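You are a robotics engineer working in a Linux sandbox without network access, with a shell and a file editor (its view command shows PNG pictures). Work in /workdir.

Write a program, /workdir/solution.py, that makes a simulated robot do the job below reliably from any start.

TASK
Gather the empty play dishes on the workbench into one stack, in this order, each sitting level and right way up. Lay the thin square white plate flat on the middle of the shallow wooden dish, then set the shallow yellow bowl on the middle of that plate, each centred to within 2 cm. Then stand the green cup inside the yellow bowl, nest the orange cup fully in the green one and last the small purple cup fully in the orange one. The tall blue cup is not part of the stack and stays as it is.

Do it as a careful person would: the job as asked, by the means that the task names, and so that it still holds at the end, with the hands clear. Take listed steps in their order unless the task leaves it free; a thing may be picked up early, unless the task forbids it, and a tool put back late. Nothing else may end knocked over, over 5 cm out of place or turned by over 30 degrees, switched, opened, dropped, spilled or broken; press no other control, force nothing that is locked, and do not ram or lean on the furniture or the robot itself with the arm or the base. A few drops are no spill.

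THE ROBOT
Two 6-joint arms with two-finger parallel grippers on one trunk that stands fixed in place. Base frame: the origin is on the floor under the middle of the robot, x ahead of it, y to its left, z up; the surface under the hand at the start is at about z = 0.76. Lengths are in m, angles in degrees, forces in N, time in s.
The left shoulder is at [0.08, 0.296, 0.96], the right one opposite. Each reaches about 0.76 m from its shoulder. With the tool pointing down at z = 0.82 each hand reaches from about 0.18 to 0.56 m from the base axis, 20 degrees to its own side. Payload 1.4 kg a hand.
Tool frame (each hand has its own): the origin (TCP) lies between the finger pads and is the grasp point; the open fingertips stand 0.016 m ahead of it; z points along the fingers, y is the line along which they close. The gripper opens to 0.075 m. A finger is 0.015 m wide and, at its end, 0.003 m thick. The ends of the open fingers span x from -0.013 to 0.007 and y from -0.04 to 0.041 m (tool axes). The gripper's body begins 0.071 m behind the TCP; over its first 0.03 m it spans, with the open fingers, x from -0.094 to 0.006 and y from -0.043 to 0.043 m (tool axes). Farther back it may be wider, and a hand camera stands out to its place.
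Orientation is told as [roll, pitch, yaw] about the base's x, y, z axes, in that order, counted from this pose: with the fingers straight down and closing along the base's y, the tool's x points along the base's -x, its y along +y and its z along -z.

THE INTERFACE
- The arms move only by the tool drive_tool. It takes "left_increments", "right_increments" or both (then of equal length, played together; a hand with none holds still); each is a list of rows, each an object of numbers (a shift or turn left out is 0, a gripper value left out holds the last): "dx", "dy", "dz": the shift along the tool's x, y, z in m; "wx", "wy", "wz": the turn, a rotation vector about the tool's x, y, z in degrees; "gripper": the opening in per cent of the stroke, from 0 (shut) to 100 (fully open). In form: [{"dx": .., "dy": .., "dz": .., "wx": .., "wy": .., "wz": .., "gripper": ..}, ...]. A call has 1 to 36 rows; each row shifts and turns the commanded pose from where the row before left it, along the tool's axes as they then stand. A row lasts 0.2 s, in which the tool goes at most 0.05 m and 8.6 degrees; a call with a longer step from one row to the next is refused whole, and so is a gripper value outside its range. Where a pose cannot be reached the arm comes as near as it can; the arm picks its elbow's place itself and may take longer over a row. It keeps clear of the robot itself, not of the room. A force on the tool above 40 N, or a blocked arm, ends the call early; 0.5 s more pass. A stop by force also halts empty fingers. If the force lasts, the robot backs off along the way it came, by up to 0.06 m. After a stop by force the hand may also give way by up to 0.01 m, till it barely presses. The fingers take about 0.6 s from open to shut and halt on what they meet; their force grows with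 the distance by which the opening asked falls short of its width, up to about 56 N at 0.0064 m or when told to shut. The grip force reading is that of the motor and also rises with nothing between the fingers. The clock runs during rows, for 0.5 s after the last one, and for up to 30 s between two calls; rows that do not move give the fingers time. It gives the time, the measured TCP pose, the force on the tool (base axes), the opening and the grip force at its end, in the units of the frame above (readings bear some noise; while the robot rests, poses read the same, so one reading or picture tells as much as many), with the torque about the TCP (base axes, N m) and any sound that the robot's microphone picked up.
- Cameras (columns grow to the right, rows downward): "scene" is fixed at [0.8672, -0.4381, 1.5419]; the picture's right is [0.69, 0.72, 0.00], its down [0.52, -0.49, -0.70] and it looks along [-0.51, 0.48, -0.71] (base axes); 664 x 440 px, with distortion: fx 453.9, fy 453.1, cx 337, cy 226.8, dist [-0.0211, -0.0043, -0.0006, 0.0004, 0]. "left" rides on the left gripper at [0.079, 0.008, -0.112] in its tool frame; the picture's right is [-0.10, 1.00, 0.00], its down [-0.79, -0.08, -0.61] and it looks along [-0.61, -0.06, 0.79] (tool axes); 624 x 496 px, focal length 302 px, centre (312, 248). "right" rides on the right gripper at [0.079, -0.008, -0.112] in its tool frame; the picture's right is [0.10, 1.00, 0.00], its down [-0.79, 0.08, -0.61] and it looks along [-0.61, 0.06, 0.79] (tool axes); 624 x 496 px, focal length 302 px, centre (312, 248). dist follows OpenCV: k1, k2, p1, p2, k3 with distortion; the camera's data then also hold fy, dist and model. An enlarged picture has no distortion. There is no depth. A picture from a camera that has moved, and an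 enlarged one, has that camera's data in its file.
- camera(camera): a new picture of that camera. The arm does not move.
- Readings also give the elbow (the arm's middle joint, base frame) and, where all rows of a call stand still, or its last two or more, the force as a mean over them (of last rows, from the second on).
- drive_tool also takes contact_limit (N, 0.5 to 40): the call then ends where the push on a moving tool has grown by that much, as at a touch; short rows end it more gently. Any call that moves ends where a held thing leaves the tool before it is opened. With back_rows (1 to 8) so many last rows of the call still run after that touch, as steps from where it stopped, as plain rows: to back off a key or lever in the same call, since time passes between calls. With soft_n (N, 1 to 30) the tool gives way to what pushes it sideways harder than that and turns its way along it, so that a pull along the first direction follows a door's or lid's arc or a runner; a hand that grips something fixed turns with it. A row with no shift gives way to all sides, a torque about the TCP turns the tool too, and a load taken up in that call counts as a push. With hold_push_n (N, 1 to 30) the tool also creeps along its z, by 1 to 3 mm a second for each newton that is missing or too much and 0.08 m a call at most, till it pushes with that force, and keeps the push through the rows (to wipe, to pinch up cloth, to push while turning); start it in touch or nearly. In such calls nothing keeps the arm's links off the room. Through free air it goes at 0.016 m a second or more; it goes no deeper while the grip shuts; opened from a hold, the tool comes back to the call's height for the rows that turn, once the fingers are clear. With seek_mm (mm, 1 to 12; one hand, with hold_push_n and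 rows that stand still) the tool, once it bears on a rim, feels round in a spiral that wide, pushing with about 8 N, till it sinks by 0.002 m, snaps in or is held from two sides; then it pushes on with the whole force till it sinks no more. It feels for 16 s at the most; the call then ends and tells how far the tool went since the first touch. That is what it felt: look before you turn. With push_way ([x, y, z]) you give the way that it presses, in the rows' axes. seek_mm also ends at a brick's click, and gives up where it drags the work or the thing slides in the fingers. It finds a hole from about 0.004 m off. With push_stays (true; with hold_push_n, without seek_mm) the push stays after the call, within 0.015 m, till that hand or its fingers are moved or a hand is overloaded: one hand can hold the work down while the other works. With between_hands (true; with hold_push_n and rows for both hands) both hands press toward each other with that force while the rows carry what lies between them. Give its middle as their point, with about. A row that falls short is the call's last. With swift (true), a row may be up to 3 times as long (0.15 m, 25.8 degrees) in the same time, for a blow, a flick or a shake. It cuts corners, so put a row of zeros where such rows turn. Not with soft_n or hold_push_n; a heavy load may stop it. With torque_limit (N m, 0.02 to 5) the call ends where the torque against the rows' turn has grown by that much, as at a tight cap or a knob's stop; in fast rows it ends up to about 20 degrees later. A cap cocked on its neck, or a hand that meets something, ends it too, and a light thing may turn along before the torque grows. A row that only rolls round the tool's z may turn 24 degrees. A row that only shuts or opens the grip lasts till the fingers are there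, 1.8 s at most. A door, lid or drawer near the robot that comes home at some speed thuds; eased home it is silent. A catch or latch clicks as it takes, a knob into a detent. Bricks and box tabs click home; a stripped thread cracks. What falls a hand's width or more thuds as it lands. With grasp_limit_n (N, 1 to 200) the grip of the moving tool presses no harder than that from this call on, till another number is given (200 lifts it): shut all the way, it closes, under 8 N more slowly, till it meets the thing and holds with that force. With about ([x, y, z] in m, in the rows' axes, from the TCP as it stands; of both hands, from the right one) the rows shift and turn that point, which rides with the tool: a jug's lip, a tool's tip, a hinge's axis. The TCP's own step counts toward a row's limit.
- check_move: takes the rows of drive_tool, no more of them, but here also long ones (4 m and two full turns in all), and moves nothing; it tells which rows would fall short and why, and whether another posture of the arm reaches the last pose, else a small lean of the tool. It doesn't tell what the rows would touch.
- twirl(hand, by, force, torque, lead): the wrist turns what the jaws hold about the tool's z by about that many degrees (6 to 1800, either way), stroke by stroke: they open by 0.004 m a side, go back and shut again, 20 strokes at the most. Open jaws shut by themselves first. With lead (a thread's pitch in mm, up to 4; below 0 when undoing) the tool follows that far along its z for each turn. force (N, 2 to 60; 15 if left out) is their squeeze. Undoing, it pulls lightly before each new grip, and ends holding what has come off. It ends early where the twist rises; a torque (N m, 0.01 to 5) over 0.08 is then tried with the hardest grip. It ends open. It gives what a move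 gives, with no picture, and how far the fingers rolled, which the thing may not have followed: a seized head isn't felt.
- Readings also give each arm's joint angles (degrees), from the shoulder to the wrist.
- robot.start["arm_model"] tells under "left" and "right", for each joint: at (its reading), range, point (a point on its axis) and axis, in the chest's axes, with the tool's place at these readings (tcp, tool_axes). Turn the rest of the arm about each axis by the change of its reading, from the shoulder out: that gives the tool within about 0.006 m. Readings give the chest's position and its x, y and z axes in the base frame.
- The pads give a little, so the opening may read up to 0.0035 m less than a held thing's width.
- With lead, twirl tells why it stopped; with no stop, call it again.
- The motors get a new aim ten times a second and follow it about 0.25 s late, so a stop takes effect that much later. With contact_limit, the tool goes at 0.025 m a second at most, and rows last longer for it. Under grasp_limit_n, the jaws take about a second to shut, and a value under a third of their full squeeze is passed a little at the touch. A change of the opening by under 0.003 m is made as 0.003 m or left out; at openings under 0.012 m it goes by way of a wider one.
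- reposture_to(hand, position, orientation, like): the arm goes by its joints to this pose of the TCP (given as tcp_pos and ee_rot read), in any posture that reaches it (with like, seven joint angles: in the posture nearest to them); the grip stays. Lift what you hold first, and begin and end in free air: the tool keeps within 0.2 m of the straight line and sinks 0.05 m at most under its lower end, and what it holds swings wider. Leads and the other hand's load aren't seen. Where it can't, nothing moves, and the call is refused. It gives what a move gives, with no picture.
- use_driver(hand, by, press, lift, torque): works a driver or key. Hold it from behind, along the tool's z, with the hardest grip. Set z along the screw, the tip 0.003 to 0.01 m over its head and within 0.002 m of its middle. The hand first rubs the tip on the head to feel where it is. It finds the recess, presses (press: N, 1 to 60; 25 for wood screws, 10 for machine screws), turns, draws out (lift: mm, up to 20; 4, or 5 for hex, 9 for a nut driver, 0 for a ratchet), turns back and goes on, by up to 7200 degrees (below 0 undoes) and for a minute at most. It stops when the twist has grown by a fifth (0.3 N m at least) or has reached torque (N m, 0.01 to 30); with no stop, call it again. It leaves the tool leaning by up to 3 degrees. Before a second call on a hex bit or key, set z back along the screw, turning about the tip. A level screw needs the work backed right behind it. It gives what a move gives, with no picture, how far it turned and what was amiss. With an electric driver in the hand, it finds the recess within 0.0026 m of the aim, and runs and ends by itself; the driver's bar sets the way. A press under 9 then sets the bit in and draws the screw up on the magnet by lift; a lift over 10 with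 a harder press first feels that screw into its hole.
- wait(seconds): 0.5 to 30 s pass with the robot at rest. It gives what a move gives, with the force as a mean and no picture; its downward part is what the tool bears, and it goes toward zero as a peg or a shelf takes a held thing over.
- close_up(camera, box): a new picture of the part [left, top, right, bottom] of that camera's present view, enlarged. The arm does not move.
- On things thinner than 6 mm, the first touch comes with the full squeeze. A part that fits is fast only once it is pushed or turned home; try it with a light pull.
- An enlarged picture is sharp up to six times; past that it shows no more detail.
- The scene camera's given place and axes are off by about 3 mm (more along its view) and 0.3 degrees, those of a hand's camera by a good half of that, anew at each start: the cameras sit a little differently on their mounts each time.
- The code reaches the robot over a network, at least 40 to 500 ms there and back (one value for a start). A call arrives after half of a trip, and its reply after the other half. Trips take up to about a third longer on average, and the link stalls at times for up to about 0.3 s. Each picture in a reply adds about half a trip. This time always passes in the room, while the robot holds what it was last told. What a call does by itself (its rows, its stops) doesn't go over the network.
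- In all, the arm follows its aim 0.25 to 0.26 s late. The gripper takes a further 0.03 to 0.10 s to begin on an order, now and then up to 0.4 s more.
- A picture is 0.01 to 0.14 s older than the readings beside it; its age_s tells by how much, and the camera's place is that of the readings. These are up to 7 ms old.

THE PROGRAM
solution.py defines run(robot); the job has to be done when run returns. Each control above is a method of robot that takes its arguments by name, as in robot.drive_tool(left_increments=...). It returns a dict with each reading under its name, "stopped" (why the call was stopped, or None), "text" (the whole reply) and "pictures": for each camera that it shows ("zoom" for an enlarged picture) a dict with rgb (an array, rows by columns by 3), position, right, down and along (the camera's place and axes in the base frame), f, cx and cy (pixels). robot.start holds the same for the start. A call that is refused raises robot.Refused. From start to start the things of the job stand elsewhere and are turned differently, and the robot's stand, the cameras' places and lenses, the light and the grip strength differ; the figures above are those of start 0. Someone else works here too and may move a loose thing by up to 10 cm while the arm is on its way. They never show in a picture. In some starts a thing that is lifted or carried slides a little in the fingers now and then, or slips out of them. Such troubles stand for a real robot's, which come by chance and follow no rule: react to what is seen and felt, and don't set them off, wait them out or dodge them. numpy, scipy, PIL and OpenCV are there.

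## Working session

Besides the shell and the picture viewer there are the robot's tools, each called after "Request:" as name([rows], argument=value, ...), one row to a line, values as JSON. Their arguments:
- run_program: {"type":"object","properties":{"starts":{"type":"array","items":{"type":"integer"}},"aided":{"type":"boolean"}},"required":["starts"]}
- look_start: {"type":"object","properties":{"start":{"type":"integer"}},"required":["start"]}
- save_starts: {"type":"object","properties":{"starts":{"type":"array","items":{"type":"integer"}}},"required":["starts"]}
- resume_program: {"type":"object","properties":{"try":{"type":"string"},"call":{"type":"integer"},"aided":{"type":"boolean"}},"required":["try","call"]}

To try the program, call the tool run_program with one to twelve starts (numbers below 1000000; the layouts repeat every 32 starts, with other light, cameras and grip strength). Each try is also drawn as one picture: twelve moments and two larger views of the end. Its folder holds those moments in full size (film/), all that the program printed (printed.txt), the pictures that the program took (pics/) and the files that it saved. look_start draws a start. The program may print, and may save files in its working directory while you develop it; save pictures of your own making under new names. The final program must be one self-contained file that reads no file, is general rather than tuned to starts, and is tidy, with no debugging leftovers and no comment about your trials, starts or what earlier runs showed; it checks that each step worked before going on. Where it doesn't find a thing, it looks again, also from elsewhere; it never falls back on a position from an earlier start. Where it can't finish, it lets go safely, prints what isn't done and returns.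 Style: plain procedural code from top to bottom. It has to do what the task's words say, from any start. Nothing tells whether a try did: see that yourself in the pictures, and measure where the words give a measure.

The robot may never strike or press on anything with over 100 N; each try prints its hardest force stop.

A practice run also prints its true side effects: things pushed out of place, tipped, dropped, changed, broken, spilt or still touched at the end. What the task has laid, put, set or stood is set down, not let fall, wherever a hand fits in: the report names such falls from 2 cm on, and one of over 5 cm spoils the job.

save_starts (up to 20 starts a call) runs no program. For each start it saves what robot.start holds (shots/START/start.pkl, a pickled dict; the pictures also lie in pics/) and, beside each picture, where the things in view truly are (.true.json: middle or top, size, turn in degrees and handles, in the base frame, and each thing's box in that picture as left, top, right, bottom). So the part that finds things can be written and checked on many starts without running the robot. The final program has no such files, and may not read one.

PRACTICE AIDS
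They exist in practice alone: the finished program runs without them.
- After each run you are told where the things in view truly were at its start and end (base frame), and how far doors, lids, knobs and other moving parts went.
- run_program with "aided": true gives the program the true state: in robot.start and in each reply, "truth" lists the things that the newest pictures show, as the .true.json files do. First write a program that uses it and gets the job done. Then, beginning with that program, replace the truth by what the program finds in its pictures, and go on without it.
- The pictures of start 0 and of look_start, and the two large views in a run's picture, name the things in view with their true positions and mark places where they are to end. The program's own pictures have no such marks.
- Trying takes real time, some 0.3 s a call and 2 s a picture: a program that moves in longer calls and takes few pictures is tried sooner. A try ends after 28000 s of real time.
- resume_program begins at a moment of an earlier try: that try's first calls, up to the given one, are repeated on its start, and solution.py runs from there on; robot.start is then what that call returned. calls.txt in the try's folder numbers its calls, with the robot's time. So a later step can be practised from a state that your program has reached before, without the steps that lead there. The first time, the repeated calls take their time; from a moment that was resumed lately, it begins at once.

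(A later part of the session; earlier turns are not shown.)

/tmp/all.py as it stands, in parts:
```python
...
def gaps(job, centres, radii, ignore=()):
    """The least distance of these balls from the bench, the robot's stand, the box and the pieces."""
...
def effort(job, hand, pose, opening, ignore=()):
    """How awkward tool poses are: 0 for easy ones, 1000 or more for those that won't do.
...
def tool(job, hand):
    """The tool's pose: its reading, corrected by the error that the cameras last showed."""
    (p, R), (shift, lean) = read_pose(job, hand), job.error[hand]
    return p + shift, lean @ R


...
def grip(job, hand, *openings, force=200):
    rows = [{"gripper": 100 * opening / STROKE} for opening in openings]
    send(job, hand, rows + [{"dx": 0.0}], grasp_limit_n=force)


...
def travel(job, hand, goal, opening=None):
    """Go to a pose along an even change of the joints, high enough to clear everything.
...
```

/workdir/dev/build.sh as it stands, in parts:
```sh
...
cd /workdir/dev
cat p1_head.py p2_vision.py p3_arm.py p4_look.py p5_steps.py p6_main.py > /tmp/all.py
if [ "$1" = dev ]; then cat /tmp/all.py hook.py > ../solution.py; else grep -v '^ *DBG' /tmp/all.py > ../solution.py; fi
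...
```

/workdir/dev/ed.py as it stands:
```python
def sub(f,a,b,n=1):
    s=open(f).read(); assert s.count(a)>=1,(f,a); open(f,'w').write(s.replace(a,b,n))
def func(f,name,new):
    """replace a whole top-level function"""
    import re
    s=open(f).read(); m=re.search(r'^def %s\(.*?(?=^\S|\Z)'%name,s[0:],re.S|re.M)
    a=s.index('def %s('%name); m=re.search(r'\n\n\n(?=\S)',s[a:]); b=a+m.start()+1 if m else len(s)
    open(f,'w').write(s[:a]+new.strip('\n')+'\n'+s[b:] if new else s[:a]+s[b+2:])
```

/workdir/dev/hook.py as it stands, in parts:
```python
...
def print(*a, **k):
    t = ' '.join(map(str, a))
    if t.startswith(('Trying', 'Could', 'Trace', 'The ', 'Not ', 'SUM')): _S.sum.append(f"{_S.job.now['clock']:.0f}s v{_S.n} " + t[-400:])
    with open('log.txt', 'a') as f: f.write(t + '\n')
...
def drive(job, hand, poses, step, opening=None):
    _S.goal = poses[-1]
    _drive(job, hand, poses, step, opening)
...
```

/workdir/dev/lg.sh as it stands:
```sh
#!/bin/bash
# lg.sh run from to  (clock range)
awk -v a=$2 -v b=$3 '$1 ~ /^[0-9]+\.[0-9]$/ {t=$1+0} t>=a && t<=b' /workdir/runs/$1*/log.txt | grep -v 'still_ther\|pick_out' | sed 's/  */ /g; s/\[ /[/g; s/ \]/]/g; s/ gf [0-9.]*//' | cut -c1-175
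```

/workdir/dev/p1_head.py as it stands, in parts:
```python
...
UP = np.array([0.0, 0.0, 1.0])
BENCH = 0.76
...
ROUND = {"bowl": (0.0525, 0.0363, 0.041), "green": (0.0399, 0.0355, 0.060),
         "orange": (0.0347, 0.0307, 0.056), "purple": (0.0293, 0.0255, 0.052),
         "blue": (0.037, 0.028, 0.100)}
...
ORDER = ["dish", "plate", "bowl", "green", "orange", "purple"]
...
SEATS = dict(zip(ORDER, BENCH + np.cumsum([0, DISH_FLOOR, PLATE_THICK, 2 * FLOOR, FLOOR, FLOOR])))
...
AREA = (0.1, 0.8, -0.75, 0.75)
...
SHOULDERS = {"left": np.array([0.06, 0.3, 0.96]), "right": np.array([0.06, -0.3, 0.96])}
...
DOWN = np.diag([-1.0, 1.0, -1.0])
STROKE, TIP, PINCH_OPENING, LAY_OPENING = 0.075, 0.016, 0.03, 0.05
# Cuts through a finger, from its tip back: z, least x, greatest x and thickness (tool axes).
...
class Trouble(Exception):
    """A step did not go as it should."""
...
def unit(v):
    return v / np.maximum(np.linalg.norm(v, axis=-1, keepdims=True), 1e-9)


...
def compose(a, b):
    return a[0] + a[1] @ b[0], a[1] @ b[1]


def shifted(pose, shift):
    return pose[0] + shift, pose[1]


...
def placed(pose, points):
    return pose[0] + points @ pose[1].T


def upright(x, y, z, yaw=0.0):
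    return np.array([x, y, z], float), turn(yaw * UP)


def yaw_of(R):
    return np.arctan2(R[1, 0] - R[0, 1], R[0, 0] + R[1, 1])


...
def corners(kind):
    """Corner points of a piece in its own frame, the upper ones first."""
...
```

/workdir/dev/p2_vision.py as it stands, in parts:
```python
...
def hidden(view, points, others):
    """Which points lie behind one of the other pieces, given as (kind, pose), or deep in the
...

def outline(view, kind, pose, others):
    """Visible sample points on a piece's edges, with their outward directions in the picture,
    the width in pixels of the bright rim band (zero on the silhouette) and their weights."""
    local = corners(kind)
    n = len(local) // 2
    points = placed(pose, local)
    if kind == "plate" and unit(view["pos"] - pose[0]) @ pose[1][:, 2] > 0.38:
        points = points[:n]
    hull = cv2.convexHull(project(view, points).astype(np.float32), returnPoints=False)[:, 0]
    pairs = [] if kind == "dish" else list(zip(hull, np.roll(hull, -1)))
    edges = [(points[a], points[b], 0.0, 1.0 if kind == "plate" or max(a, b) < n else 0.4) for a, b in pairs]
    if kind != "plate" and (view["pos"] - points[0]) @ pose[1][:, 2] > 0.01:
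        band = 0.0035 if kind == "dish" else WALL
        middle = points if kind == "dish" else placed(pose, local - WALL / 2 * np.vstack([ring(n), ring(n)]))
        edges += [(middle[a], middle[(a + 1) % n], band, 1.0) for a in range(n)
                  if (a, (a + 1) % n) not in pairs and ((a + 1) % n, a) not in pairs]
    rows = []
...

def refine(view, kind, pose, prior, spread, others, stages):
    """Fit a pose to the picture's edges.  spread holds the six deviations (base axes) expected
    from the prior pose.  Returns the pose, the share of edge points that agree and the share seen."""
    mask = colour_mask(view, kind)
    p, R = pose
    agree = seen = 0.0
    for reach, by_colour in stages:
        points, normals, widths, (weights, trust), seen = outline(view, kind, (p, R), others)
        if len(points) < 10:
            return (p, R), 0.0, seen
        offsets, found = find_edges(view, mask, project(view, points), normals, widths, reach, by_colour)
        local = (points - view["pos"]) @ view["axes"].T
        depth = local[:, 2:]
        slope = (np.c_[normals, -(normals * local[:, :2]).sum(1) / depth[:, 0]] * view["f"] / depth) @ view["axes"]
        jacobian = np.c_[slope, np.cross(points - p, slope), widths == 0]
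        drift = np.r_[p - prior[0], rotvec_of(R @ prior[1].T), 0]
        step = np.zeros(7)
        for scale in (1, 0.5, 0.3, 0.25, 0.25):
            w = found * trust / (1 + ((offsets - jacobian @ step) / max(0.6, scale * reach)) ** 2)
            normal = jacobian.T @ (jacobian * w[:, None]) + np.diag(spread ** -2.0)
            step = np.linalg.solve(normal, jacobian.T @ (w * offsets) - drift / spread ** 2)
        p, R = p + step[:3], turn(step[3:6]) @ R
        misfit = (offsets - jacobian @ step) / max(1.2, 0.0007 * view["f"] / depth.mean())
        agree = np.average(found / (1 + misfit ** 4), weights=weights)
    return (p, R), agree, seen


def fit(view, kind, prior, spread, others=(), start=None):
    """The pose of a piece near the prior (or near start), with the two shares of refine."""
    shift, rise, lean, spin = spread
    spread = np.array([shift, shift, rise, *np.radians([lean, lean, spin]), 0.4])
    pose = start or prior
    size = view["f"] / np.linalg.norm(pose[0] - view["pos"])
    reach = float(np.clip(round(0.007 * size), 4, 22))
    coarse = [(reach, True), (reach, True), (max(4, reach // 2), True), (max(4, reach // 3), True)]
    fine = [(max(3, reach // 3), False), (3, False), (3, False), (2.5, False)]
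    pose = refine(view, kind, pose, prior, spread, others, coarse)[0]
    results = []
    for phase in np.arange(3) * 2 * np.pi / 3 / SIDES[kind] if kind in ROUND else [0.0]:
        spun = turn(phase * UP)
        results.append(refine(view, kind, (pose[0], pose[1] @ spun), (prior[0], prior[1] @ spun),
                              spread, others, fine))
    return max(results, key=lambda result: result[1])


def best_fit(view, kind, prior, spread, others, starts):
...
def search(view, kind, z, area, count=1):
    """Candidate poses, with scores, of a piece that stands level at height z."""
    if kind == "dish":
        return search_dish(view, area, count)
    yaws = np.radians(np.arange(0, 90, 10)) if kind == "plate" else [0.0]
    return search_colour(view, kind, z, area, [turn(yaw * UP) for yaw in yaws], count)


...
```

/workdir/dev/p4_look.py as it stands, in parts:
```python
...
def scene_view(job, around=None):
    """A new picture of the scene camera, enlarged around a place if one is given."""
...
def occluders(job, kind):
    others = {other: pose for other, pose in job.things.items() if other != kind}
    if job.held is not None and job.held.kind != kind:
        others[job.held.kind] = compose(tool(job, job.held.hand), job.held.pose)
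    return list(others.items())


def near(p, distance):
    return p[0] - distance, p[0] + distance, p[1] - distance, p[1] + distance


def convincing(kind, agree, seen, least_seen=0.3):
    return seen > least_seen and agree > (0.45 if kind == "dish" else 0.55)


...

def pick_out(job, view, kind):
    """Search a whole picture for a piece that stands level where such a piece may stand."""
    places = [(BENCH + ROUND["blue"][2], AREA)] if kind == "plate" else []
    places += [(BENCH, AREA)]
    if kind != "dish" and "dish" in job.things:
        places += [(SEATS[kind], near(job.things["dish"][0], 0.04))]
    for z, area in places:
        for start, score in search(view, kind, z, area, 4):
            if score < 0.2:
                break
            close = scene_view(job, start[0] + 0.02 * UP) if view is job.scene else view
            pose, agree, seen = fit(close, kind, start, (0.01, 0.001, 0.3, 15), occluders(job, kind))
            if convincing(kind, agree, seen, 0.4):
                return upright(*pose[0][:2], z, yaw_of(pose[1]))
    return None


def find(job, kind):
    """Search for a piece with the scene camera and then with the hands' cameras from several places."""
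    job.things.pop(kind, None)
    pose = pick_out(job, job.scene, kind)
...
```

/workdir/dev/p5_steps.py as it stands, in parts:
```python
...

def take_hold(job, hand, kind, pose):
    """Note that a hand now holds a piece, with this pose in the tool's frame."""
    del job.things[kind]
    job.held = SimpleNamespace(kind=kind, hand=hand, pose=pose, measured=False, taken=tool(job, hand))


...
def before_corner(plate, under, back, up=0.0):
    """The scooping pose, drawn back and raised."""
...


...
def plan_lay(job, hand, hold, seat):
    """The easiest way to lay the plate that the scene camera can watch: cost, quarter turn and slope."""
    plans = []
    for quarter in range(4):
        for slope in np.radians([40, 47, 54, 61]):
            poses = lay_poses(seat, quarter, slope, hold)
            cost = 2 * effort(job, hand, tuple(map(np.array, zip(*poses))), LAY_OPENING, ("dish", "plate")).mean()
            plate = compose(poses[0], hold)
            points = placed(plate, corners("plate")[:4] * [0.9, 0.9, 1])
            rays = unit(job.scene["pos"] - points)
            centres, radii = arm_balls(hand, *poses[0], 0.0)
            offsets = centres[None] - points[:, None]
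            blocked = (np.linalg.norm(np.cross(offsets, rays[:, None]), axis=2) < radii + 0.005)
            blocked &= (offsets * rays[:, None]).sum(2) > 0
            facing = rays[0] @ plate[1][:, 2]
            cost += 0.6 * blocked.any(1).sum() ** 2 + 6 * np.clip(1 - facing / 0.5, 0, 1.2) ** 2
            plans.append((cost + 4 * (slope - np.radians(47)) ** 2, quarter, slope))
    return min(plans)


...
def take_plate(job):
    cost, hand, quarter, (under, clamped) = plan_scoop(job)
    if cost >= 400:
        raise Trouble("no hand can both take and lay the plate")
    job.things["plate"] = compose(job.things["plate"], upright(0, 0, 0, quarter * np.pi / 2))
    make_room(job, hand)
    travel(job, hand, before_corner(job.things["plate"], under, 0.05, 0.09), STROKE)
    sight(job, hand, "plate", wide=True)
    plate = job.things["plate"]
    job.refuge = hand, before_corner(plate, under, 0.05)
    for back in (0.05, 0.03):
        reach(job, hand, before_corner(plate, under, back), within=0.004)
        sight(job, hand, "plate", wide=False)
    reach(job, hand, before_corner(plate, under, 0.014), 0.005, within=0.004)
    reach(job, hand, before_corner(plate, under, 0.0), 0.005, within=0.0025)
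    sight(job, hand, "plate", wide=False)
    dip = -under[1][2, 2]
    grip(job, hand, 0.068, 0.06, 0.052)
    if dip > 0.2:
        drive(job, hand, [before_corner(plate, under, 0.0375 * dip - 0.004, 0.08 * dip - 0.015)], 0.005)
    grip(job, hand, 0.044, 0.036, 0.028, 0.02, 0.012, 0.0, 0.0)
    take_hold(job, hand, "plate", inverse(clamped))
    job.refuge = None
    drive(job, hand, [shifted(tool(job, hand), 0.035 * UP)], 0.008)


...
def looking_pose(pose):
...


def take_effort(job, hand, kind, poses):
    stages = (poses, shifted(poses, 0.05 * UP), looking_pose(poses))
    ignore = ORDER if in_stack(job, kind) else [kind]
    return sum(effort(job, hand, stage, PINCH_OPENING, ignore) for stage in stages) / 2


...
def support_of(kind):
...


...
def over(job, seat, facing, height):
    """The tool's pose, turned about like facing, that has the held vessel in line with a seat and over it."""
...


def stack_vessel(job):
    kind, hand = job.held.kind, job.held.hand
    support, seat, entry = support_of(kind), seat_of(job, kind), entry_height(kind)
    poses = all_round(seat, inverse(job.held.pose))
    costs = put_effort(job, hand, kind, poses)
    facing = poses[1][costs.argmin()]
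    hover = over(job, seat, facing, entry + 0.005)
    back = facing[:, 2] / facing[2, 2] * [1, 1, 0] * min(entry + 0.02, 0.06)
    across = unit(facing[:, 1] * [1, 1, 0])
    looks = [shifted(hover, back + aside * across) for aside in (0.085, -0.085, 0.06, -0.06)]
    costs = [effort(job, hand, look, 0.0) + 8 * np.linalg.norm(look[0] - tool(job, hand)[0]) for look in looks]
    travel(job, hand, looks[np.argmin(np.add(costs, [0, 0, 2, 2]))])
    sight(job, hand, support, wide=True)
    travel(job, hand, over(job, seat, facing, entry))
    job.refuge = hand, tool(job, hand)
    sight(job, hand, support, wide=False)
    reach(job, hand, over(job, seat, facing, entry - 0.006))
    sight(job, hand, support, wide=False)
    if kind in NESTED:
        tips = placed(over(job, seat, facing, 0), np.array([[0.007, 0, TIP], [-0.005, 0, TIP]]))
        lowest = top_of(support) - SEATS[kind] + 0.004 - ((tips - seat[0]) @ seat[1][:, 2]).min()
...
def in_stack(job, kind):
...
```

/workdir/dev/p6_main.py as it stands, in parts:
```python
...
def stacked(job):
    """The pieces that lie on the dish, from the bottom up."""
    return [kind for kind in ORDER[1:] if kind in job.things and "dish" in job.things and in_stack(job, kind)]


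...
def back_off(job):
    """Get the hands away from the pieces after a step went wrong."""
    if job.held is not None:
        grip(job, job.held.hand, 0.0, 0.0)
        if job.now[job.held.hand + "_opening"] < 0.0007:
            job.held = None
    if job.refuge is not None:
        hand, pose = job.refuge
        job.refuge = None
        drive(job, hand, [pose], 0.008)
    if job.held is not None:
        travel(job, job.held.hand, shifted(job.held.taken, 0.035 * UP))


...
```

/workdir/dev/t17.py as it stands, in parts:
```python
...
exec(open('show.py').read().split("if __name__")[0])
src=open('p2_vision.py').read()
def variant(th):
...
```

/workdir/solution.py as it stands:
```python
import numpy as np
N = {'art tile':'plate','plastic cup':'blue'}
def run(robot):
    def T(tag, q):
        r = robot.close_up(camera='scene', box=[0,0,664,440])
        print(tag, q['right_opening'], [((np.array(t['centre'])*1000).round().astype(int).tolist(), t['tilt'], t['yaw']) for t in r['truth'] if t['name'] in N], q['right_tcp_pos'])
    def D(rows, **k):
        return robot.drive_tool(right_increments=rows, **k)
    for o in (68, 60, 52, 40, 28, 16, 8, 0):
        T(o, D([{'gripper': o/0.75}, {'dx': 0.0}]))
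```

```bash
cd /workdir/dev; cat > e1.py <<'E'
from ed import *
f='p2_vision.py'
sub(f,'''def outline(view, kind, pose, others):
    """Visible sample points on a piece's edges, with their outward directions in the picture,
    the width in pixels of the bright rim band (zero on the silhouette) and their weights."""
    local = corners(kind)
    n = len(local) // 2
    points = placed(pose, local)
    if kind == "plate" and unit(view["pos"] - pose[0]) @ pose[1][:, 2] > 0.38:
        points = points[:n]
''','''def outline(view, kind, pose, others, top_only=False):
    """Visible sample points on a piece's edges, with their outward directions in the picture,
    the width in pixels of the bright rim band (zero on the silhouette) and their weights."""
    local = corners(kind)
    n = len(local) // 2
    points = placed(pose, local[:n] if top_only else local)
''')
sub(f,'def refine(view, kind, pose, prior, spread, others, stages):','def refine(view, kind, pose, prior, spread, others, stages, top_only=False):')
sub(f,'outline(view, kind, (p, R), others)\n        if len','outline(view, kind, (p, R), others, top_only)\n        if len')
sub(f,'''                              spread, others, fine))
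    return max''','''                              spread, others, fine))
    if kind == "plate" and unit(view["pos"] - pose[0]) @ pose[1][:, 2] > 0.38:
        results.append(refine(view, kind, pose, prior, spread, others, fine, top_only=True))
    return max''')
f='p4_look.py'
func(f,'pick_out','''
def pick_out(job, view, kind):
    """Search a whole picture for a piece that stands level where such a piece may stand."""
    places = [(BENCH + ROUND["blue"][2], AREA)] if kind == "plate" else []
    places += [(BENCH, AREA)]
    if kind != "dish" and "dish" in job.things:
        places += [(SEATS[kind], near(job.things["dish"][0], 0.04))]
    best = 0.7 if kind == "plate" else 0.0, None
    for z, area in places:
        for start, score in search(view, kind, z, area, 6):
            if score < 0.2 or gaps(job, np.r_[start[0][:2], BENCH + 0.08][None], 0.0, job.things) < 0.02:
                continue
            close = scene_view(job, start[0] + 0.02 * UP) if view is job.scene else view
            pose, agree, seen = fit(close, kind, start, (0.01, 0.001, 0.3, 15), occluders(job, kind))
            if convincing(kind, agree, seen, 0.4) and agree > best[0]:
                best = agree, upright(*pose[0][:2], z, yaw_of(pose[1]))
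            if best[0] > 0.8:
                return best[1]
    return best[1]
''')
f='p5_steps.py'
sub(f,'''    dip = -under[1][2, 2]
    grip(job, hand, 0.068, 0.06, 0.052)
    if dip > 0.2:
        drive(job, hand, [before_corner(plate, under, 0.0375 * dip - 0.004, 0.08 * dip - 0.015)], 0.005)
    grip(job, hand, 0.044, 0.036, 0.028, 0.02, 0.012, 0.0, 0.0)
    take_hold''','''    grip(job, hand, 0.068, 0.06, 0.052, 0.044, 0.036, 0.028)
    rise = -0.1 * under[1][2, 2] - 0.026
    if rise > 0:
        drive(job, hand, [shifted(tool(job, hand), rise * UP)], 0.005)
    grip(job, hand, 0.02, 0.012, 0.0, 0.0)
    take_hold''')
sub(f,'''    """Note that a hand now holds a piece, with this pose in the tool's frame."""
''','''    """Note that a hand now holds a piece, with this pose in the tool's frame."""
    if not holding(job, hand):
        raise Trouble(f"the fingers missed the {kind}")
''')
sub(f,'''def take_hold(''','''def holding(job, hand):
    return job.now[hand + "_opening"] > 0.0007


def take_hold(''')
sub(f,'''def take_effort(job, hand, kind, poses):
    stages = (poses, shifted(poses, 0.05 * UP), looking_pose(poses))
    ignore = ORDER if in_stack(job, kind) else [kind]
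''','''def take_effort(job, hand, poses, ignore):
    stages = (poses, shifted(poses, 0.05 * UP), looking_pose(poses))
''')
sub(f,'''    plans = []
    for hand in SHOULDERS:
        for side in (1, -1):
            for pitch in np.radians([-12''','''    plans = []
    ignore = ORDER if on_dish(job, source) else [kind]
    for hand in SHOULDERS:
        for side in (1, -1):
            for pitch in np.radians([-12''')
sub(f,'take_effort(job, hand, kind, poses)\n                putting','take_effort(job, hand, poses, ignore)\n                putting')
func(f,'in_stack','''
def on_dish(job, pose):
    return np.linalg.norm(pose[0][:2] - job.things["dish"][0][:2]) < 0.05
''')
sub(f,'''    hover = over(job, seat, facing, entry + 0.005)
    back = facing[:, 2] / facing[2, 2] * [1, 1, 0] * min(entry + 0.02, 0.06)
    across = unit(facing[:, 1] * [1, 1, 0])
    looks = [shifted(hover, back + aside * across) for aside in (0.085, -0.085, 0.06, -0.06)]
    costs = [effort(job, hand, look, 0.0) + 8 * np.linalg.norm(look[0] - tool(job, hand)[0]) for look in looks]
    travel(job, hand, looks[np.argmin(np.add(costs, [0, 0, 2, 2]))])
''','''    travel(job, hand, look_past_load(job, over(job, seat, facing, entry + 0.005), min(entry + 0.02, 0.06)))
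''')
sub(f,'''def stack_vessel(job):''','''def look_past_load(job, hover, height):
    """A tool pose near one that hovers this high over the stack, with a free view of the stack's top."""
    held, support = job.held, support_of(job.held.kind)
    back = hover[1][:, 2] / hover[1][2, 2] * [1, 1, 0]
    across = unit(hover[1][:, 1] * [1, 1, 0])
    rim = placed(job.things[support], np.split(corners(support), 2)[0])
    looks = []
    for aside in (0.085, -0.085, 0.06, -0.06):
        for up in (0.0, 0.03, 0.06):
            pose = shifted(hover, (height + up / 2) * back + aside * across + up * UP)
            load = compose(pose, held.pose)
            others = [(kind, at) for kind, at in job.things.items() if kind != support] + [(held.kind, load)]
            cost = effort(job, held.hand, pose, 0.0) + 8 * np.linalg.norm(pose[0] - tool(job, held.hand)[0])
            cost += 6 * hidden({"pos": placed(pose, CAMERA)}, rim, others).mean() ** 2 - 60 * abs(aside) + 25 * up
            cost += 20 * np.clip(1 - gaps(job, placed(load, corners(held.kind)), 0.0, ORDER[:1] + stacked(job)) / 0.03, 0, 1)
            looks.append((cost + 2 * sum(np.linalg.norm(pose[0] - p) < 0.02 for p in held.looks), pose))
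    pose = min(looks, key=lambda look: look[0])[1]
    held.looks.append(pose[0])
    return pose


def stack_vessel(job):''')
sub(f,'measured=False, taken','measured=False, looks=[], taken')
f='p6_main.py'
sub(f,'in_stack(job, kind)]','on_dish(job, job.things[kind])]')
sub(f,'if job.now[job.held.hand + "_opening"] < 0.0007:','if not holding(job, job.held.hand):')
sub('p1_head.py','''STROKE, TIP''','''CAMERA = np.array([0.079, 0.0, -0.112])
STROKE, TIP''')
E
python3 e1.py; grep -n in_stack p*.py; ./lg.sh 017_start5 150 215
```

```text
 151.2 stack_vessel:travel l rows 32 at [490.5 215.8 887.2] miss [-0.4 1. 0.9] F [-0.6 1.2 1.7] open 3.8 q [-12 26 96 34 11 -24] 
 v037 check_hold green a 0.89 s 0.80 dp [-0.7 0.5 0.7] dr [-0.4 -0.5 -0.6] | true [504. 186. 858.] tilt 1 err [-2.5 -4.6 1.6]
 v037 check_hold green a 0.88 s 0.79 dp [-0.1 0.3 0.1] dr [-0.3 -0.3 -0.1] | true [504. 186. 858.] tilt 1 err [-1.8 -4.8 0.9]
 v037 sight bowl a 0.90 s 0.66 dp [-3.8 1.7 -1.4] dr [1.2 -0.7 16.4] | true [557. 109. 789.] tilt 0 err [-1.8 -3.4 -1.9]
 v037 sight bowl a 0.90 s 0.66 dp [-4. 1.8 -1.3] dr [1.2 -0.6 16.7] | true [557. 109. 789.] tilt 0 err [-2. -3.3 -1.8]
 v037 sight bowl a 0.89 s 0.66 dp [-3.7 1.7 -1.4] dr [1.2 -0.7 16.4] | true [557. 109. 789.] tilt 0 err [-1.7 -3.4 -1.9]
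 v037 sight bowl a 0.90 s 0.67 dp [-3.7 1.7 -1.5] dr [1.3 -0.6 1.2] | true [557. 109. 789.] tilt 0 err [-1.7 -3.4 -2.]
 v037 sight bowl a 0.90 s 0.66 dp [-3.7 1.7 -1.4] dr [1.2 -0.7 16.4] | true [557. 109. 789.] tilt 0 err [-1.8 -3.4 -1.9]
 error left [5.8 -3.7 2.3] [-3.3 -0.3 2.6]
 155.4 stack_vessel:travel l rows 11 at [548.5 138.1 883.2] miss [1.3 -0.6 1.7] F [-0.1 0. 2.6] open 3.8 q [-21 42 71 44 16 -32] 
 v038 check_hold green a 0.98 s 0.81 dp [-0.2 -0.5 -0.6] dr [-0.1 0.5 -0.7] | true [558. 108. 854.] tilt 1 err [2.9 -4.6 0.2]
 v038 check_hold green a 0.96 s 0.81 dp [-0.2 -0.2 -0.3] dr [0. 0.3 -0.] | true [558. 108. 854.] tilt 1 err [2.8 -4.4 0.5]
 v038 sight bowl a 0.85 s 0.78 dp [-1.9 0.1 1.1] dr [-0.4 1. 0.8] | true [557. 109. 789.] tilt 0 err [0.6 -4.4 0.6]
 error left [5.7 -4.6 1.2] [-2.9 -1.3 2.5]
 157.1 stack_vessel:reach l rows 2 at [546.3 138.9 874.8] miss [-0.8 0. -0.9] F [-0.5 -1.3 1.6] open 3.8 q [-20 43 71 44 15 -32] 
 v039 check_hold green a 0.92 s 0.81 dp [-0. 0.4 -0.3] dr [-0.1 0.3 0.1] | true [555. 108. 846.] tilt 1 err [3.5 -3. -0.3]
 v039 check_hold green a 0.93 s 0.81 dp [-0. 0.3 -0.2] dr [-0.1 0.2 -0.] | true [555. 108. 846.] tilt 1 err [3.4 -3.1 -0.2]
 v039 sight bowl a 0.84 s 0.76 dp [0.2 2.4 0.1] dr [0. 0.5 0.6] | true [557. 109. 789.] tilt 0 err [2.6 -2.2 -0.4]
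 error left [4.5 -6.9 1.] [-3. -1.8 2.5]
 159.3 stack_vessel:reach l rows 5 at [546. 139.5 843.4] miss [-0.8 1. -0.5] F [1.5 -1. 0.4] open 3.8 q [-20 45 75 38 15 -32] 
 v040 check_hold green a 0.90 s 0.54 dp [-0.3 -0.1 0.4] dr [0.2 0.1 0.2] | true [556. 110. 815.] tilt 0 err [2.2 -4.8 -0.1]
 v040 check_hold green a 0.89 s 0.55 dp [0. -0.2 0.1] dr [0.1 0.1 -0.] | true [556. 110. 815.] tilt 0 err [2.5 -4.9 -0.3]
 v040 sight bowl a 0.69 s 0.77 dp [-0. -0.4 -0.5] dr [-0.1 0.3 17.3] | true [557. 109. 789.] tilt 0 err [2.2 -5. -1.]
 error left [4.3 -6.7 1.6] [-2.8 -2. 2.5]
 160.9 stack_vessel:reach l rows 2 at [548.1 138.4 839.5] miss [1.3 -0.4 -1.2] F [-5.1 0.9 0.4] open 3.8 q [-20 46 74 38 15 -32] 
 161.8 stack_vessel:reach l rows 2 at [547. 138.5 839.] miss [0.2 -0.3 -1.7] F [5.7 -3. -0.6] open 3.8 q [-20 46 74 38 15 -32] 
 162.8 stack_vessel:reach l rows 2 at [547.1 138.7 839.5] miss [0.3 -0.1 -1.2] F [3.8 -2. -1.1] open 3.8 q [-20 46 74 38 15 -32] 
 164.2 stack_vessel:drive l rows 4 at [547.4 139. 835.2] miss [0.6 0.2 1.5] F [4.9 -2.1 2.1] open 3.8 q [-20 45 76 36 14 -32] 
 v041 check_hold green a 0.99 s 0.51 dp [-0.5 -0.1 -0.5] dr [-0.4 0.4 22.2] | true [557. 109. 806.] tilt 0 err [2.6 -4.5 0.3]
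 v041 check_hold green a 0.98 s 0.51 dp [-0.2 0.1 -0.4] dr [-0.1 0. -0.] | true [557. 109. 806.] tilt 0 err [2.8 -4.5 0.4]
 v041 sight bowl a 0.69 s 0.76 dp [-0.5 0.1 -0.7] dr [0. 0. -1.5] | true [557. 109. 788.] tilt 0 err [1.6 -4.5 -0.2]
 error left [4.8 -6.8 2.2] [-2.8 -2. 2.5]
SEAT level [1.4 -0.2 1.] 0.6198370866315683 0 [0. 0. 18.]
 165.8 stack_vessel:let_go l rows 2 at [548. 138.9 835.6] miss [1.2 0.1 1.9] F [4.4 -2.6 1.4] open 4.6 q [-20 45 76 36 15 -32] 
 166.7 stack_vessel:let_go l rows 2 at [547.8 138.7 835.6] miss [1. -0.1 1.9] F [-0.1 -0.3 -1.3] open 4.6 q [-20 45 76 36 14 -32] 
 168.3 stack_vessel:let_go l rows 5 at [547.8 139. 835.3] miss [1. 0.2 1.6] F [-1.3 -0.2 0.7] open 25.8 q [-20 45 76 36 14 -32] 
 170.1 stack_vessel:let_go l rows 6 at [546.6 138.4 875.2] miss [-1.2 -0.6 -0.1] F [0.6 0.9 -1.6] open 25.8 q [-20 43 71 44 14 -32] 
 177.8 park:travel l rows 36 at [297.6 523.1 1065.8] miss [11.2 -3.3 -3.] F [2.8 0.7 1.1] open 25.8 q [43 0 86 67 2 2] 
 179.0 park:travel l rows 3 at [284.3 527.2 1071.9] miss [-2.1 0.8 3.1] F [2.4 1.5 2.4] open 25.8 q [46 -1 87 68 2 4] 
 v043 measure green a 0.95 s 0.71 dp [0.1 -1.8 0.7] dr [-2.2 -0.1 5.6] | true [558. 110. 807.] tilt 2 err [1.3 -5.8 -0.3]
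 v043 measure green a 0.95 s 0.71 dp [0.1 -2. 0.6] dr [-2.2 0.3 28.] | true [558. 110. 807.] tilt 2 err [1.3 -5.9 -0.4]
 v043 measure green a 0.95 s 0.71 dp [0.1 -2. 0.6] dr [-2.2 0.3 28.] | true [558. 110. 807.] tilt 2 err [1.3 -5.9 -0.4]
 v043 measure green a 0.95 s 0.71 dp [0.1 -2. 0.6] dr [-2.2 0.3 28.] | true [558. 110. 807.] tilt 2 err [1.3 -5.9 -0.4]
SEAT pl 6/6mm 0/0d | bo 4/4mm 0/0d | gr 2/1mm 2/2d
 188.5 take_vessel:travel l rows 30 at [437. 214.4 883.7] miss [-4. -1.6 -3.3] F [-1. 0.3 0.6] open 30.0 q [-7 29 90 61 -26 76] 
 v044 sight orange a 0.91 s 0.97 dp [9.3 -7. -0.8] dr [-1.5 -1.9 7.9] | true [408. 178. 788.] tilt 0 err [9.4 -11.5 -0.8]
 v044 sight orange a 0.91 s 0.97 dp [9.3 -7. -0.8] dr [-1.5 -1.9 9.4] | true [408. 178. 788.] tilt 0 err [9.4 -11.5 -0.8]
 v044 sight orange a 0.91 s 0.97 dp [9.4 -7. -0.8] dr [-1.5 -2. 7.9] | true [408. 178. 788.] tilt 0 err [9.4 -11.5 -0.8]
 v044 sight orange a 0.91 s 0.97 dp [9.3 -7. -0.8] dr [-1.5 -1.9 7.9] | true [408. 178. 788.] tilt 0 err [9.4 -11.5 -0.8]
 v044 sight orange a 0.91 s 0.97 dp [9.3 -7. -0.8] dr [-1.5 -1.9 9.5] | true [408. 178. 788.] tilt 0 err [9.4 -11.5 -0.8]
 error left [-0.1 -2.8 3.4] [-1.4 -0. 2.5]
 191.1 take_vessel:reach l rows 5 at [440.3 179.6 849.9] miss [-1.1 -0.9 0.9] F [0.1 -0.1 1.5] open 30.0 q [-12 31 95 48 -26 70] 
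 v045 sight orange a 0.15 s 0.96 dp [3.9 -3.5 2.3] dr [1.1 0.4 8.3] | true [438. 147. 788.] tilt 0 err [-24.8 21.9 2.3]
Trying again: the orange is not where it was.
 192.7 back_off:drive l rows 3 at [441.2 180.7 859.6] miss [-0.2 0.2 -1.4] F [-0.4 -0.2 -2.7] open 30.0 q [-12 31 94 51 -27 71] 
 199.7 park:travel l rows 32 at [286.8 526.3 1070.9] miss [0.5 -0.1 2.1] F [0.1 0.7 -1.5] open 30.0 q [45 -1 86 68 0 3] 
 v047 measure green a 0.95 s 0.71 dp [0.1 -1.9 0.7] dr [-0.1 0.8 22.4] | true [558. 110. 807.] tilt 2 err [1.3 -5.9 -0.3]
 v047 measure green a 0.95 s 0.71 dp [0.1 -1.9 0.7] dr [-0.1 0.8 22.4] | true [558. 110. 807.] tilt 2 err [1.3 -5.9 -0.3]
 v047 measure green a 0.95 s 0.71 dp [0.1 -1.9 0.7] dr [-0. -0. 0.] | true [558. 110. 807.] tilt 2 err [1.3 -5.8 -0.3]
 v047 measure green a 0.95 s 0.71 dp [0.1 -1.9 0.7] dr [-0.1 0.8 22.4] | true [558. 110. 807.] tilt 2 err [1.3 -5.9 -0.4]
SEAT pl 6/6mm 0/0d | bo 4/4mm 0/0d | gr 2/1mm 2/2d
 209.4 take_vessel:travel l rows 33 at [385.9 132. 887.8] miss [0. -1.5 0.8] F [0.1 0.9 1.1] open 30.0 q [-33 19 105 50 28 -84] 
 v048 sight orange a 0.99 s 1.00 dp [-7.7 2. 3.4] dr [1.5 1.1 8.5] | true [438. 147. 788.] tilt 0 err [-6.3 -3.5 3.4]
 v048 sight orange a 0.99 s 1.00 dp [-7.8 1.9 3.5] dr [1.5 1.1 9.6] | true [438. 147. 788.] tilt 0 err [-6.3 -3.5 3.5]
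 v048 sight orange a 0.99 s 1.00 dp [-7.8 1.9 3.5] dr [1.5 1.1 9.6] | true [438. 147. 788.] tilt 0 err [-6.3 -3.6 3.5]
 v048 sight orange a 0.69 s 1.00 dp [-8.4 0.7 3.8] dr [-1.9 3.3 13.3] | true [438. 147. 788.] tilt 0 err [-6.1 -3. 3.8]
 v048 sight orange a 0.99 s 1.00 dp [-7.8 1.9 3.5] dr [1.5 1.1 9.6] | true [438. 147. 788.] tilt 0 err [-6.3 -3.6 3.5]
 error left [5.1 -1.7 -0.9] [-2.8 -1.2 2.5]
 211.9 take_vessel:reach l rows 5 at [409. 160.5 846.9] miss [-1.4 1.3 -2.] F [-2.6 0.6 0.1] open 30.0 q [-28 23 108 42 29 -78] 
 v049 sight orange a 0.99 s 0.95 dp [0.4 1.9 -0.4] dr [-0. 0.3 22.4] | true [438. 147. 788.] tilt 0 err [1.4 -2.9 -0.4]
 error left [4.2 -3.7 -0.6] [-2.8 -1.5 2.5]
 213.8 take_vessel:reach l rows 5 at [411.8 158.6 821.5] miss [1.4 -0.6 0.6] F [-0.5 -0.1 1.7] open 30.0 q [-28 26 110 37 29 -78] 
 v050 sight orange a 0.97 s 0.92 dp [-0. -0.1 -0.8] dr [-0.1 0.1 1.2] | true [438. 147. 788.] tilt 0 err [0.8 -4.8 -0.8]
 error left [4.1 -3.8 0.2] [-2.7 -1.6 2.5]
```

```bash
cd /workdir/dev; ./lg.sh 017_start5 215 265 | awk '{k=$1 $2 $3; if (k!=p || $1 !~ /^v/) print; p=k}'
```

```text
 215.2 take_vessel:reach l rows 2 at [410.8 159.5 820.3] miss [0.5 0.3 -0.7] F [-1.1 0.2 1.] open 30.0 q [-28 27 110 37 29 -78] 
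 217.0 take_vessel:grip l rows 5 at [410.2 159.4 819.4] miss [-0.1 0.2 -1.6] F [-0.6 -0.4 1.8] open 3.4 q [-28 27 110 37 28 -78] 
 218.7 take_vessel:drive l rows 5 at [411.1 159. 845.7] miss [0.9 -0.4 1.3] F [0.2 -0.1 -2.1] open 3.4 q [-28 24 107 42 28 -78] 
 v051 check_hold orange a 0.94 s 0.80 dp [-1.6 -0.3 1.2] dr [-0.1 -1.3 -1.] | true [436. 146. 815.] tilt 1 err [1.3 -4.5 0.4]
 223.6 stack_vessel:travel l rows 20 at [496.5 216.8 913.2] miss [-1.3 -0.9 -0.1] F [4.6 -2.3 0.4] open 3.4 q [-11 25 91 40 9 -23] 
 v052 check_hold orange a 0.99 s 0.81 dp [0.7 -0.9 -1.] dr [-0. 0.5 -0.1] | true [504. 187. 884.] tilt 2 err [2.5 -1.8 -1.5]
 v052 sight green a 0.98 s 0.48 dp [3.6 2.5 -3.3] dr [-0.1 0.8 3.7] | true [558. 110. 807.] tilt 2 err [5.3 -3.3 -3.6]
 error left [-1. -6.5 2.9] [-2.6 -2.2 2.5]
 228.1 stack_vessel:travel l rows 12 at [549.1 138. 906.8] miss [-0.9 -0.4 -1.4] F [7.1 -3.5 0.3] open 3.4 q [-19 44 62 51 11 -29] 
 v053 check_hold orange a 0.97 s 0.81 dp [0.1 0.4 -0.6] dr [0.2 0.5 0.1] | true [561. 111. 874.] tilt 2 err [-2.7 -4.1 2.4]
 v053 sight green a 0.95 s 0.52 dp [-3. 1.8 1.5] dr [0.4 0.9 18.] | true [558. 110. 807.] tilt 2 err [-1.5 -4.3 1.2]
 error left [1.4 -7.2 1.1] [-3. -2.5 2.5]
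 229.7 stack_vessel:reach l rows 2 at [551.2 139.3 904.7] miss [1.4 1.3 2.3] F [5.2 -2.1 1.1] open 3.4 q [-19 43 63 50 11 -29] 
 230.7 stack_vessel:reach l rows 2 at [549.8 137.5 901.9] miss [-0. -0.5 -0.5] F [1.4 -0.1 1.1] open 3.4 q [-19 43 64 50 11 -29] 
 v054 check_hold orange a 0.98 s 0.82 dp [0.3 -0.2 -0.5] dr [0.1 1. 22.4] | true [560. 113. 871.] tilt 2 err [-0.7 -7.1 0.6]
 v054 sight green a 0.95 s 0.51 dp [-1.4 -1.7 -0.3] dr [0.2 0.4 0.3] | true [558. 110. 807.] tilt 2 err [0.2 -7.6 -0.6]
 error left [1.9 -5.1 1.2] [-3.2 -2.9 2.5]
 232.3 stack_vessel:reach l rows 2 at [549.1 139.2 898.3] miss [-0.7 1.2 1.8] F [-2.3 1.2 0.4] open 3.4 q [-19 43 65 49 11 -29] 
 233.3 stack_vessel:reach l rows 2 at [549.1 137.3 894.6] miss [-0.7 -0.7 -1.9] F [-6.7 3.5 -2.4] open 3.4 q [-19 44 64 50 12 -30] 
 234.3 stack_vessel:reach l rows 2 at [550.2 138.3 896.1] miss [0.4 0.3 -0.4] F [2.9 -0.8 -0.8] open 3.4 q [-19 44 64 49 12 -29] 
 236.2 stack_vessel:drive l rows 7 at [550.6 136. 871.8] miss [0.7 -0.9 3.] F [-0.3 -0.1 1.2] open 3.4 q [-19 45 67 45 11 -30] 
 v055 check_hold orange a 0.90 s 0.60 dp [-1.1 0.5 0.3] dr [0.3 1.3 22.2] | true [560. 110. 841.] tilt 2 err [-1.2 -5.3 1.3]
 v055 sight green a 0.94 s 0.49 dp [-0.6 0.4 -0.7] dr [0.1 -0.1 0.4] | true [558. 110. 807.] tilt 2 err [0.7 -5.5 -1.]
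 error left [2.6 -5.3 1.8] [-3.4 -2.8 2.5]
 238.8 stack_vessel:drive l rows 7 at [550.4 136.6 856.5] miss [0.5 0.2 -0.4] F [1.1 0.3 0.5] open 3.4 q [-19 45 71 41 12 -29] 
 239.8 stack_vessel:let_go l rows 2 at [550.4 136.7 856.4] miss [0.5 0.3 -0.5] F [-1.3 0. 0.9] open 3.8 q [-19 45 71 41 12 -29] 
 240.8 stack_vessel:let_go l rows 2 at [550.6 137.1 856.] miss [0.7 0.7 -0.9] F [-2.1 1.4 0.4] open 4.2 q [-19 45 71 41 12 -29] 
 241.9 stack_vessel:let_go l rows 2 at [550.6 137. 856.] miss [0.7 0.6 -0.9] F [-0.6 0.2 0.8] open 11.0 q [-19 45 71 41 12 -29] 
 243.7 stack_vessel:let_go l rows 6 at [551.4 137.5 896.6] miss [0.8 0.5 0.6] F [-0.7 0.6 -2.5] open 11.0 q [-19 44 64 49 12 -29] 
 251.5 park:travel l rows 36 at [282.7 525.8 1065.4] miss [-3.6 -0.6 -3.3] F [2.6 2.1 1.7] open 11.0 q [45 -1 88 68 3 3] 
 252.4 park:travel l rows 2 at [282.6 525.7 1065.3] miss [-3.7 -0.7 -3.4] F [2.5 1.5 2.] open 11.0 q [45 -1 88 68 3 3] 
 v057 measure green a 0.96 s 0.71 dp [0.3 -1.5 1.2] dr [-4.1 2.5 22.4] | true [558. 111. 806.] tilt 7 err [2.1 -4.2 1.]
 v057 measure orange a 0.98 s 0.65 dp [-0.5 4.8 4.9] dr [-5.2 1.5 -6.6] | true [558. 113. 808.] tilt 7 err [2.3 -0.7 5.9]
SEAT pl 6/6mm 0/0d | bo 5/4mm 0/0d | gr 1/2mm 6/7d | or 4/2mm 8/7d z5
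 261.3 take_vessel:travel l rows 26 at [483.3 332.5 876.] miss [-1. 1.5 -1.] F [-0.8 -0.1 1.4] open 30.0 q [12 31 91 47 -30 60] 
 v058 sight purple a 0.95 s 1.00 dp [7.1 -3.8 2.1] dr [-1.9 -3.3 0.1] | true [489. 279. 786.] tilt 0 err [6.6 -7.5 2.]
 error left [2.3 -5.3 2.4] [-1.4 0.5 2.6]
 263.8 take_vessel:reach l rows 5 at [509.2 294.8 846.6] miss [-0.1 0.3 2.] F [-1.2 0.7 1.7] open 30.0 q [7 34 94 35 -31 54] 
 v059 sight purple a 0.90 s 1.00 dp [1.4 0.1 -0.5] dr [-0. -0.1 0.1] | true [489. 279. 786.] tilt 0 err [2.4 -4.4 -0.5]
 error left [1. -5.4 2.9] [-1.4 0.6 2.6]
```

```bash
cd /workdir/dev; awk '$2>159 && $2<171 || $2>235 && $2<245' ../runs/017_start5/calls.txt | tr '\n' ';'; cat > x1.py <<'E'
import numpy as np
N = {'big nesting cup':'g','middle nesting cup':'o'}
def run(robot):
    def T(tag, q):
        r = robot.close_up(camera='scene', box=[0,0,664,440])
        print(tag, q['left_opening'], [(N[t['name']], (np.array(t['centre'])*1000).round().astype(int).tolist(), t['tilt']) for t in r['truth'] if t['name'] in N], q['left_tcp_pos'][2], q['left_contact_force'])
    def D(rows, **k):
        return robot.drive_tool(left_increments=rows, **k)
    T('start', robot.start)
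    T(12, D([{'gripper': 0}, {'dx': 0.0}], grasp_limit_n=12))
    T(2, D([{'gripper': 0}, {'dx': 0.0}], grasp_limit_n=2))
    T(1, D([{'gripper': 0}, {'dx': 0.0}], grasp_limit_n=1))
    for o in (5, 6.5, 8, 11):
        T(o, D([{'gripper': o/0.75}, {'dx': 0.0}], grasp_limit_n=1))
E
cp x1.py ../solution.py
```

```text
95 159.3 s drive_tool;96 159.3 s camera;97 160.9 s drive_tool;98 161.8 s drive_tool;99 162.8 s drive_tool;100 164.2 s drive_tool;101 164.2 s camera;102 165.8 s drive_tool;103 166.7 s drive_tool;104 168.3 s drive_tool;105 170.1 s drive_tool;138 236.2 s drive_tool;139 236.3 s camera;140 238.8 s drive_tool;141 239.8 s drive_tool;142 240.8 s drive_tool;143 241.9 s drive_tool;144 243.7 s drive_tool;
```

Request:
resume_program(try="017_start5", call=140, aided=true)

```text
start 5: the program ran to its end; ended at 247 s after 15 calls; force stops 0; side effects: none; picture: runs/019_start5/film.png
truly, at the start (base frame, m): art tile middle [0.6, -0.25, 0.862], turned 90.0 degrees; coin dish middle [0.552, 0.117, 0.766], turned 8.0 degrees; bubble trough middle [0.565, 0.394, 0.781], turned -78.0 degrees; big nesting cup middle [0.433, 0.398, 0.79], turned -66.0 degrees; bubble cup top [0.565, 0.394, 0.764], turned -78.0 degrees; middle nesting cup middle [0.412, 0.178, 0.788], turned 12.0 degrees; nest cup top [0.433, 0.398, 0.764], turned -66.0 degrees; small nesting cup middle [0.489, 0.279, 0.786], turned 23.0 degrees; nest cup top [0.412, 0.178, 0.764], turned 12.0 degrees; plastic cup middle [0.6, -0.25, 0.81], turned 90.0 degrees; rechargeable cell middle [0.697, -0.345, 0.791], turned -90.0 degrees; cell tester test button middle [0.71, -0.25, 0.789], slid to -0.0 (shut 0.0, open 0.003); rechargeable cell middle [0.739, -0.345, 0.791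], turned -90.0 degrees; cell tester middle [0.75, -0.25, 0.798], turned -90.0 degrees; cell rack middle [0.76, -0.345, 0.769], turned -90.0 degrees; cell tester contact flap middle [0.79, -0.25, 0.84], turned to -0.0 degrees (shut 0.0, open 115.0)
truly, at the end (base frame, m): art tile middle [0.554, 0.111, 0.766], turned 88.0 degrees; coin dish middle [0.552, 0.117, 0.766], turned 8.0 degrees; bubble trough middle [0.558, 0.11, 0.789], turned -99.0 degrees; big nesting cup middle [0.558, 0.111, 0.806], turned 0.0 degrees; middle nesting cup middle [0.559, 0.113, 0.808], turned -30.0 degrees; small nesting cup middle [0.489, 0.279, 0.786], turned 23.0 degrees; disc polisher lid middle [0.756, 0.129, 0.849], turned to -0.0 degrees (shut 0.0, open 100.0); disc polisher middle [0.76, 0.129, 0.801], turned -90.0 degrees; disc polisher crank middle [0.76, 0.028, 0.822], turned to 0.0 degrees (shut 0.0, open 360.0); game disc middle [0.74, 0.309, 0.791], turned -90.0 degrees; disc stand middle [0.74, 0.309, 0.778], turned 90.0 degrees; orange bench drawer middle [0.599, 0.26, 0.584], slid to 0.0 (shut 0.0, open 0.4); plastic cup middle [0.6, -0.25, 0.81], turned 90.0 degrees; cell tester test button middle [0.71, -0.25, 0.789], slid to -0.0 (shut 0.0, open 0.003); counting coin bank reset button middle [0.976, 0.113, 0.913], slid to -0.0 (shut 0.0, open 0.003); cell tester middle [0.75, -0.25, 0.798], turned -90.0 degrees
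truly, parts that move: cell tester test button slides from 0 (shut) to 3 (open) mm: -0 at the start, -0 to -0 on the way, -0 at the end; cell tester contact flap turns from 0 (shut) to 115 (open) degrees: -0 at the start, -0 to -0 on the way, -0 at the end; circuit board contact flap turns from 0 (shut) to 115 (open) degrees: -0 at the start, -0 to -0 on the way, -0 at the end; disc polisher lid turns from 0 (shut) to 100 (open) degrees: -0 at the start, -0 to -0 on the way, -0 at the end; disc polisher crank turns from 0 (shut) to 360 (open) degrees: 0 at the start, 0 to 0 on the way, 0 at the end; orange bench drawer slides from 0 (shut) to 400 (open) mm: 0 at the start, 0 to 0 on the way, 0 at the end; toy safe number button slides from 0 (shut) to 3 (open) mm: -0 at the start, -0 to -0 on the way, -0 at the end; counting coin bank reset button slides from 0 (shut) to 3 (open) mm: -0 at the start, -0 to -0 on the way, -0 at the end
start 0.0034 [('g', [558, 110, 807], 2), ('o', [560, 111, 825], 2)] 0.8547 [1.1, 0.2, 1.8]
12 0.0038 [('g', [558, 110, 807], 2), ('o', [560, 112, 825], 1)] 0.8546 [-0.4, 0.7, 0.9]
2 0.0042 [('g', [558, 110, 807], 4), ('o', [560, 112, 824], 1)] 0.8542 [-1.3, 1.5, 0.6]
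1 0.0042 [('g', [558, 110, 807], 4), ('o', [560, 112, 824], 1)] 0.8542 [-2.3, 1.5, 0.4]
5 0.0 [('g', [558, 111, 806], 7), ('o', [559, 113, 808], 7)] 0.8541 [-0.2, 0.9, 0.8]
6.5 0.0061 [('g', [558, 111, 806], 7), ('o', [559, 113, 808], 7)] 0.8541 [-0.7, 1.2, 1.3]
8 0.008 [('g', [558, 111, 806], 7), ('o', [559, 113, 808], 7)] 0.854 [-1.8, 0.9, 0.8]
11 0.011 [('g', [558, 111, 806], 7), ('o', [559, 113, 808], 7)] 0.854 [-2.2, -0.2, 1.4]
```

```bash
cd /workdir/dev; cat > x1.py <<'E'
import numpy as np
N = {'big nesting cup':'g','middle nesting cup':'o'}
def run(robot):
    def T(tag, q):
        r = robot.close_up(camera='scene', box=[0,0,664,440])
        print(tag, q['left_opening'], [(N[t['name']], (np.array(t['centre'])*1000).round().astype(int).tolist(), t['tilt']) for t in r['truth'] if t['name'] in N], q['left_tcp_pos'][2], q['left_contact_force'])
    def D(rows, **k):
        return robot.drive_tool(left_increments=rows, **k)
    T(12, D([{'gripper': 0}, {'dx': 0.0}], grasp_limit_n=12))
    T(8, D([{'gripper': 0}, {'dx': 0.0}], grasp_limit_n=8))
    T(11, D([{'gripper': 12.5/0.75}, {'dx': 0.0}], grasp_limit_n=8))
E
cp x1.py ../solution.py
```

```text
(no output)
```

Request:
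resume_program(try="017_start5", call=140, aided=true)

```text
start 5: the program ran to its end; ended at 242 s after 6 calls; force stops 0; side effects: none; picture: runs/020_start5/film.png
truly, at the start (base frame, m): art tile middle [0.6, -0.25, 0.862], turned 90.0 degrees; coin dish middle [0.552, 0.117, 0.766], turned 8.0 degrees; bubble trough middle [0.565, 0.394, 0.781], turned -78.0 degrees; big nesting cup middle [0.433, 0.398, 0.79], turned -66.0 degrees; bubble cup top [0.565, 0.394, 0.764], turned -78.0 degrees; middle nesting cup middle [0.412, 0.178, 0.788], turned 12.0 degrees; nest cup top [0.433, 0.398, 0.764], turned -66.0 degrees; small nesting cup middle [0.489, 0.279, 0.786], turned 23.0 degrees; nest cup top [0.412, 0.178, 0.764], turned 12.0 degrees; plastic cup middle [0.6, -0.25, 0.81], turned 90.0 degrees; rechargeable cell middle [0.697, -0.345, 0.791], turned -90.0 degrees; cell tester test button middle [0.71, -0.25, 0.789], slid to -0.0 (shut 0.0, open 0.003); rechargeable cell middle [0.739, -0.345, 0.791], turned -90.0 degrees; cell tester middle [0.75, -0.25, 0.798], turned -90.0 degrees; cell rack middle [0.76, -0.345, 0.769], turned -90.0 degrees; cell tester contact flap middle [0.79, -0.25, 0.84], turned to -0.0 degrees (shut 0.0, open 115.0)
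truly, at the end (base frame, m): art tile middle [0.554, 0.111, 0.766], turned 88.0 degrees; coin dish middle [0.552, 0.117, 0.766], turned 8.0 degrees; bubble trough middle [0.558, 0.11, 0.789], turned -99.0 degrees; big nesting cup middle [0.558, 0.111, 0.806], turned 0.0 degrees; middle nesting cup middle [0.558, 0.113, 0.808], turned -29.0 degrees; small nesting cup middle [0.489, 0.279, 0.786], turned 23.0 degrees; disc polisher lid middle [0.756, 0.129, 0.849], turned to -0.0 degrees (shut 0.0, open 100.0); disc polisher middle [0.76, 0.129, 0.801], turned -90.0 degrees; disc polisher crank middle [0.76, 0.028, 0.822], turned to 0.0 degrees (shut 0.0, open 360.0); game disc middle [0.74, 0.309, 0.791], turned -90.0 degrees; disc stand middle [0.74, 0.309, 0.778], turned 90.0 degrees; plastic cup middle [0.6, -0.25, 0.81], turned 90.0 degrees; cell tester test button middle [0.71, -0.25, 0.789], slid to -0.0 (shut 0.0, open 0.003); counting coin bank reset button middle [0.976, 0.113, 0.913], slid to -0.0 (shut 0.0, open 0.003); cell tester middle [0.75, -0.25, 0.798], turned -90.0 degrees
truly, parts that move: cell tester test button slides from 0 (shut) to 3 (open) mm: -0 at the start, -0 to -0 on the way, -0 at the end; cell tester contact flap turns from 0 (shut) to 115 (open) degrees: -0 at the start, -0 to -0 on the way, -0 at the end; disc polisher lid turns from 0 (shut) to 100 (open) degrees: -0 at the start, -0 to -0 on the way, -0 at the end; disc polisher crank turns from 0 (shut) to 360 (open) degrees: 0 at the start, 0 to 0 on the way, 0 at the end; counting coin bank reset button slides from 0 (shut) to 3 (open) mm: -0 at the start, -0 to -0 on the way, -0 at the end
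12 0.0038 [('g', [558, 110, 807], 2), ('o', [560, 112, 825], 1)] 0.8546 [-0.4, 0.7, 0.9]
8 0.0042 [('g', [558, 110, 807], 4), ('o', [560, 112, 825], 1)] 0.8545 [0.4, 0.7, 1.0]
11 0.0122 [('g', [558, 111, 806], 7), ('o', [558, 113, 808], 7)] 0.8544 [-1.1, 1.0, 0.9]
```

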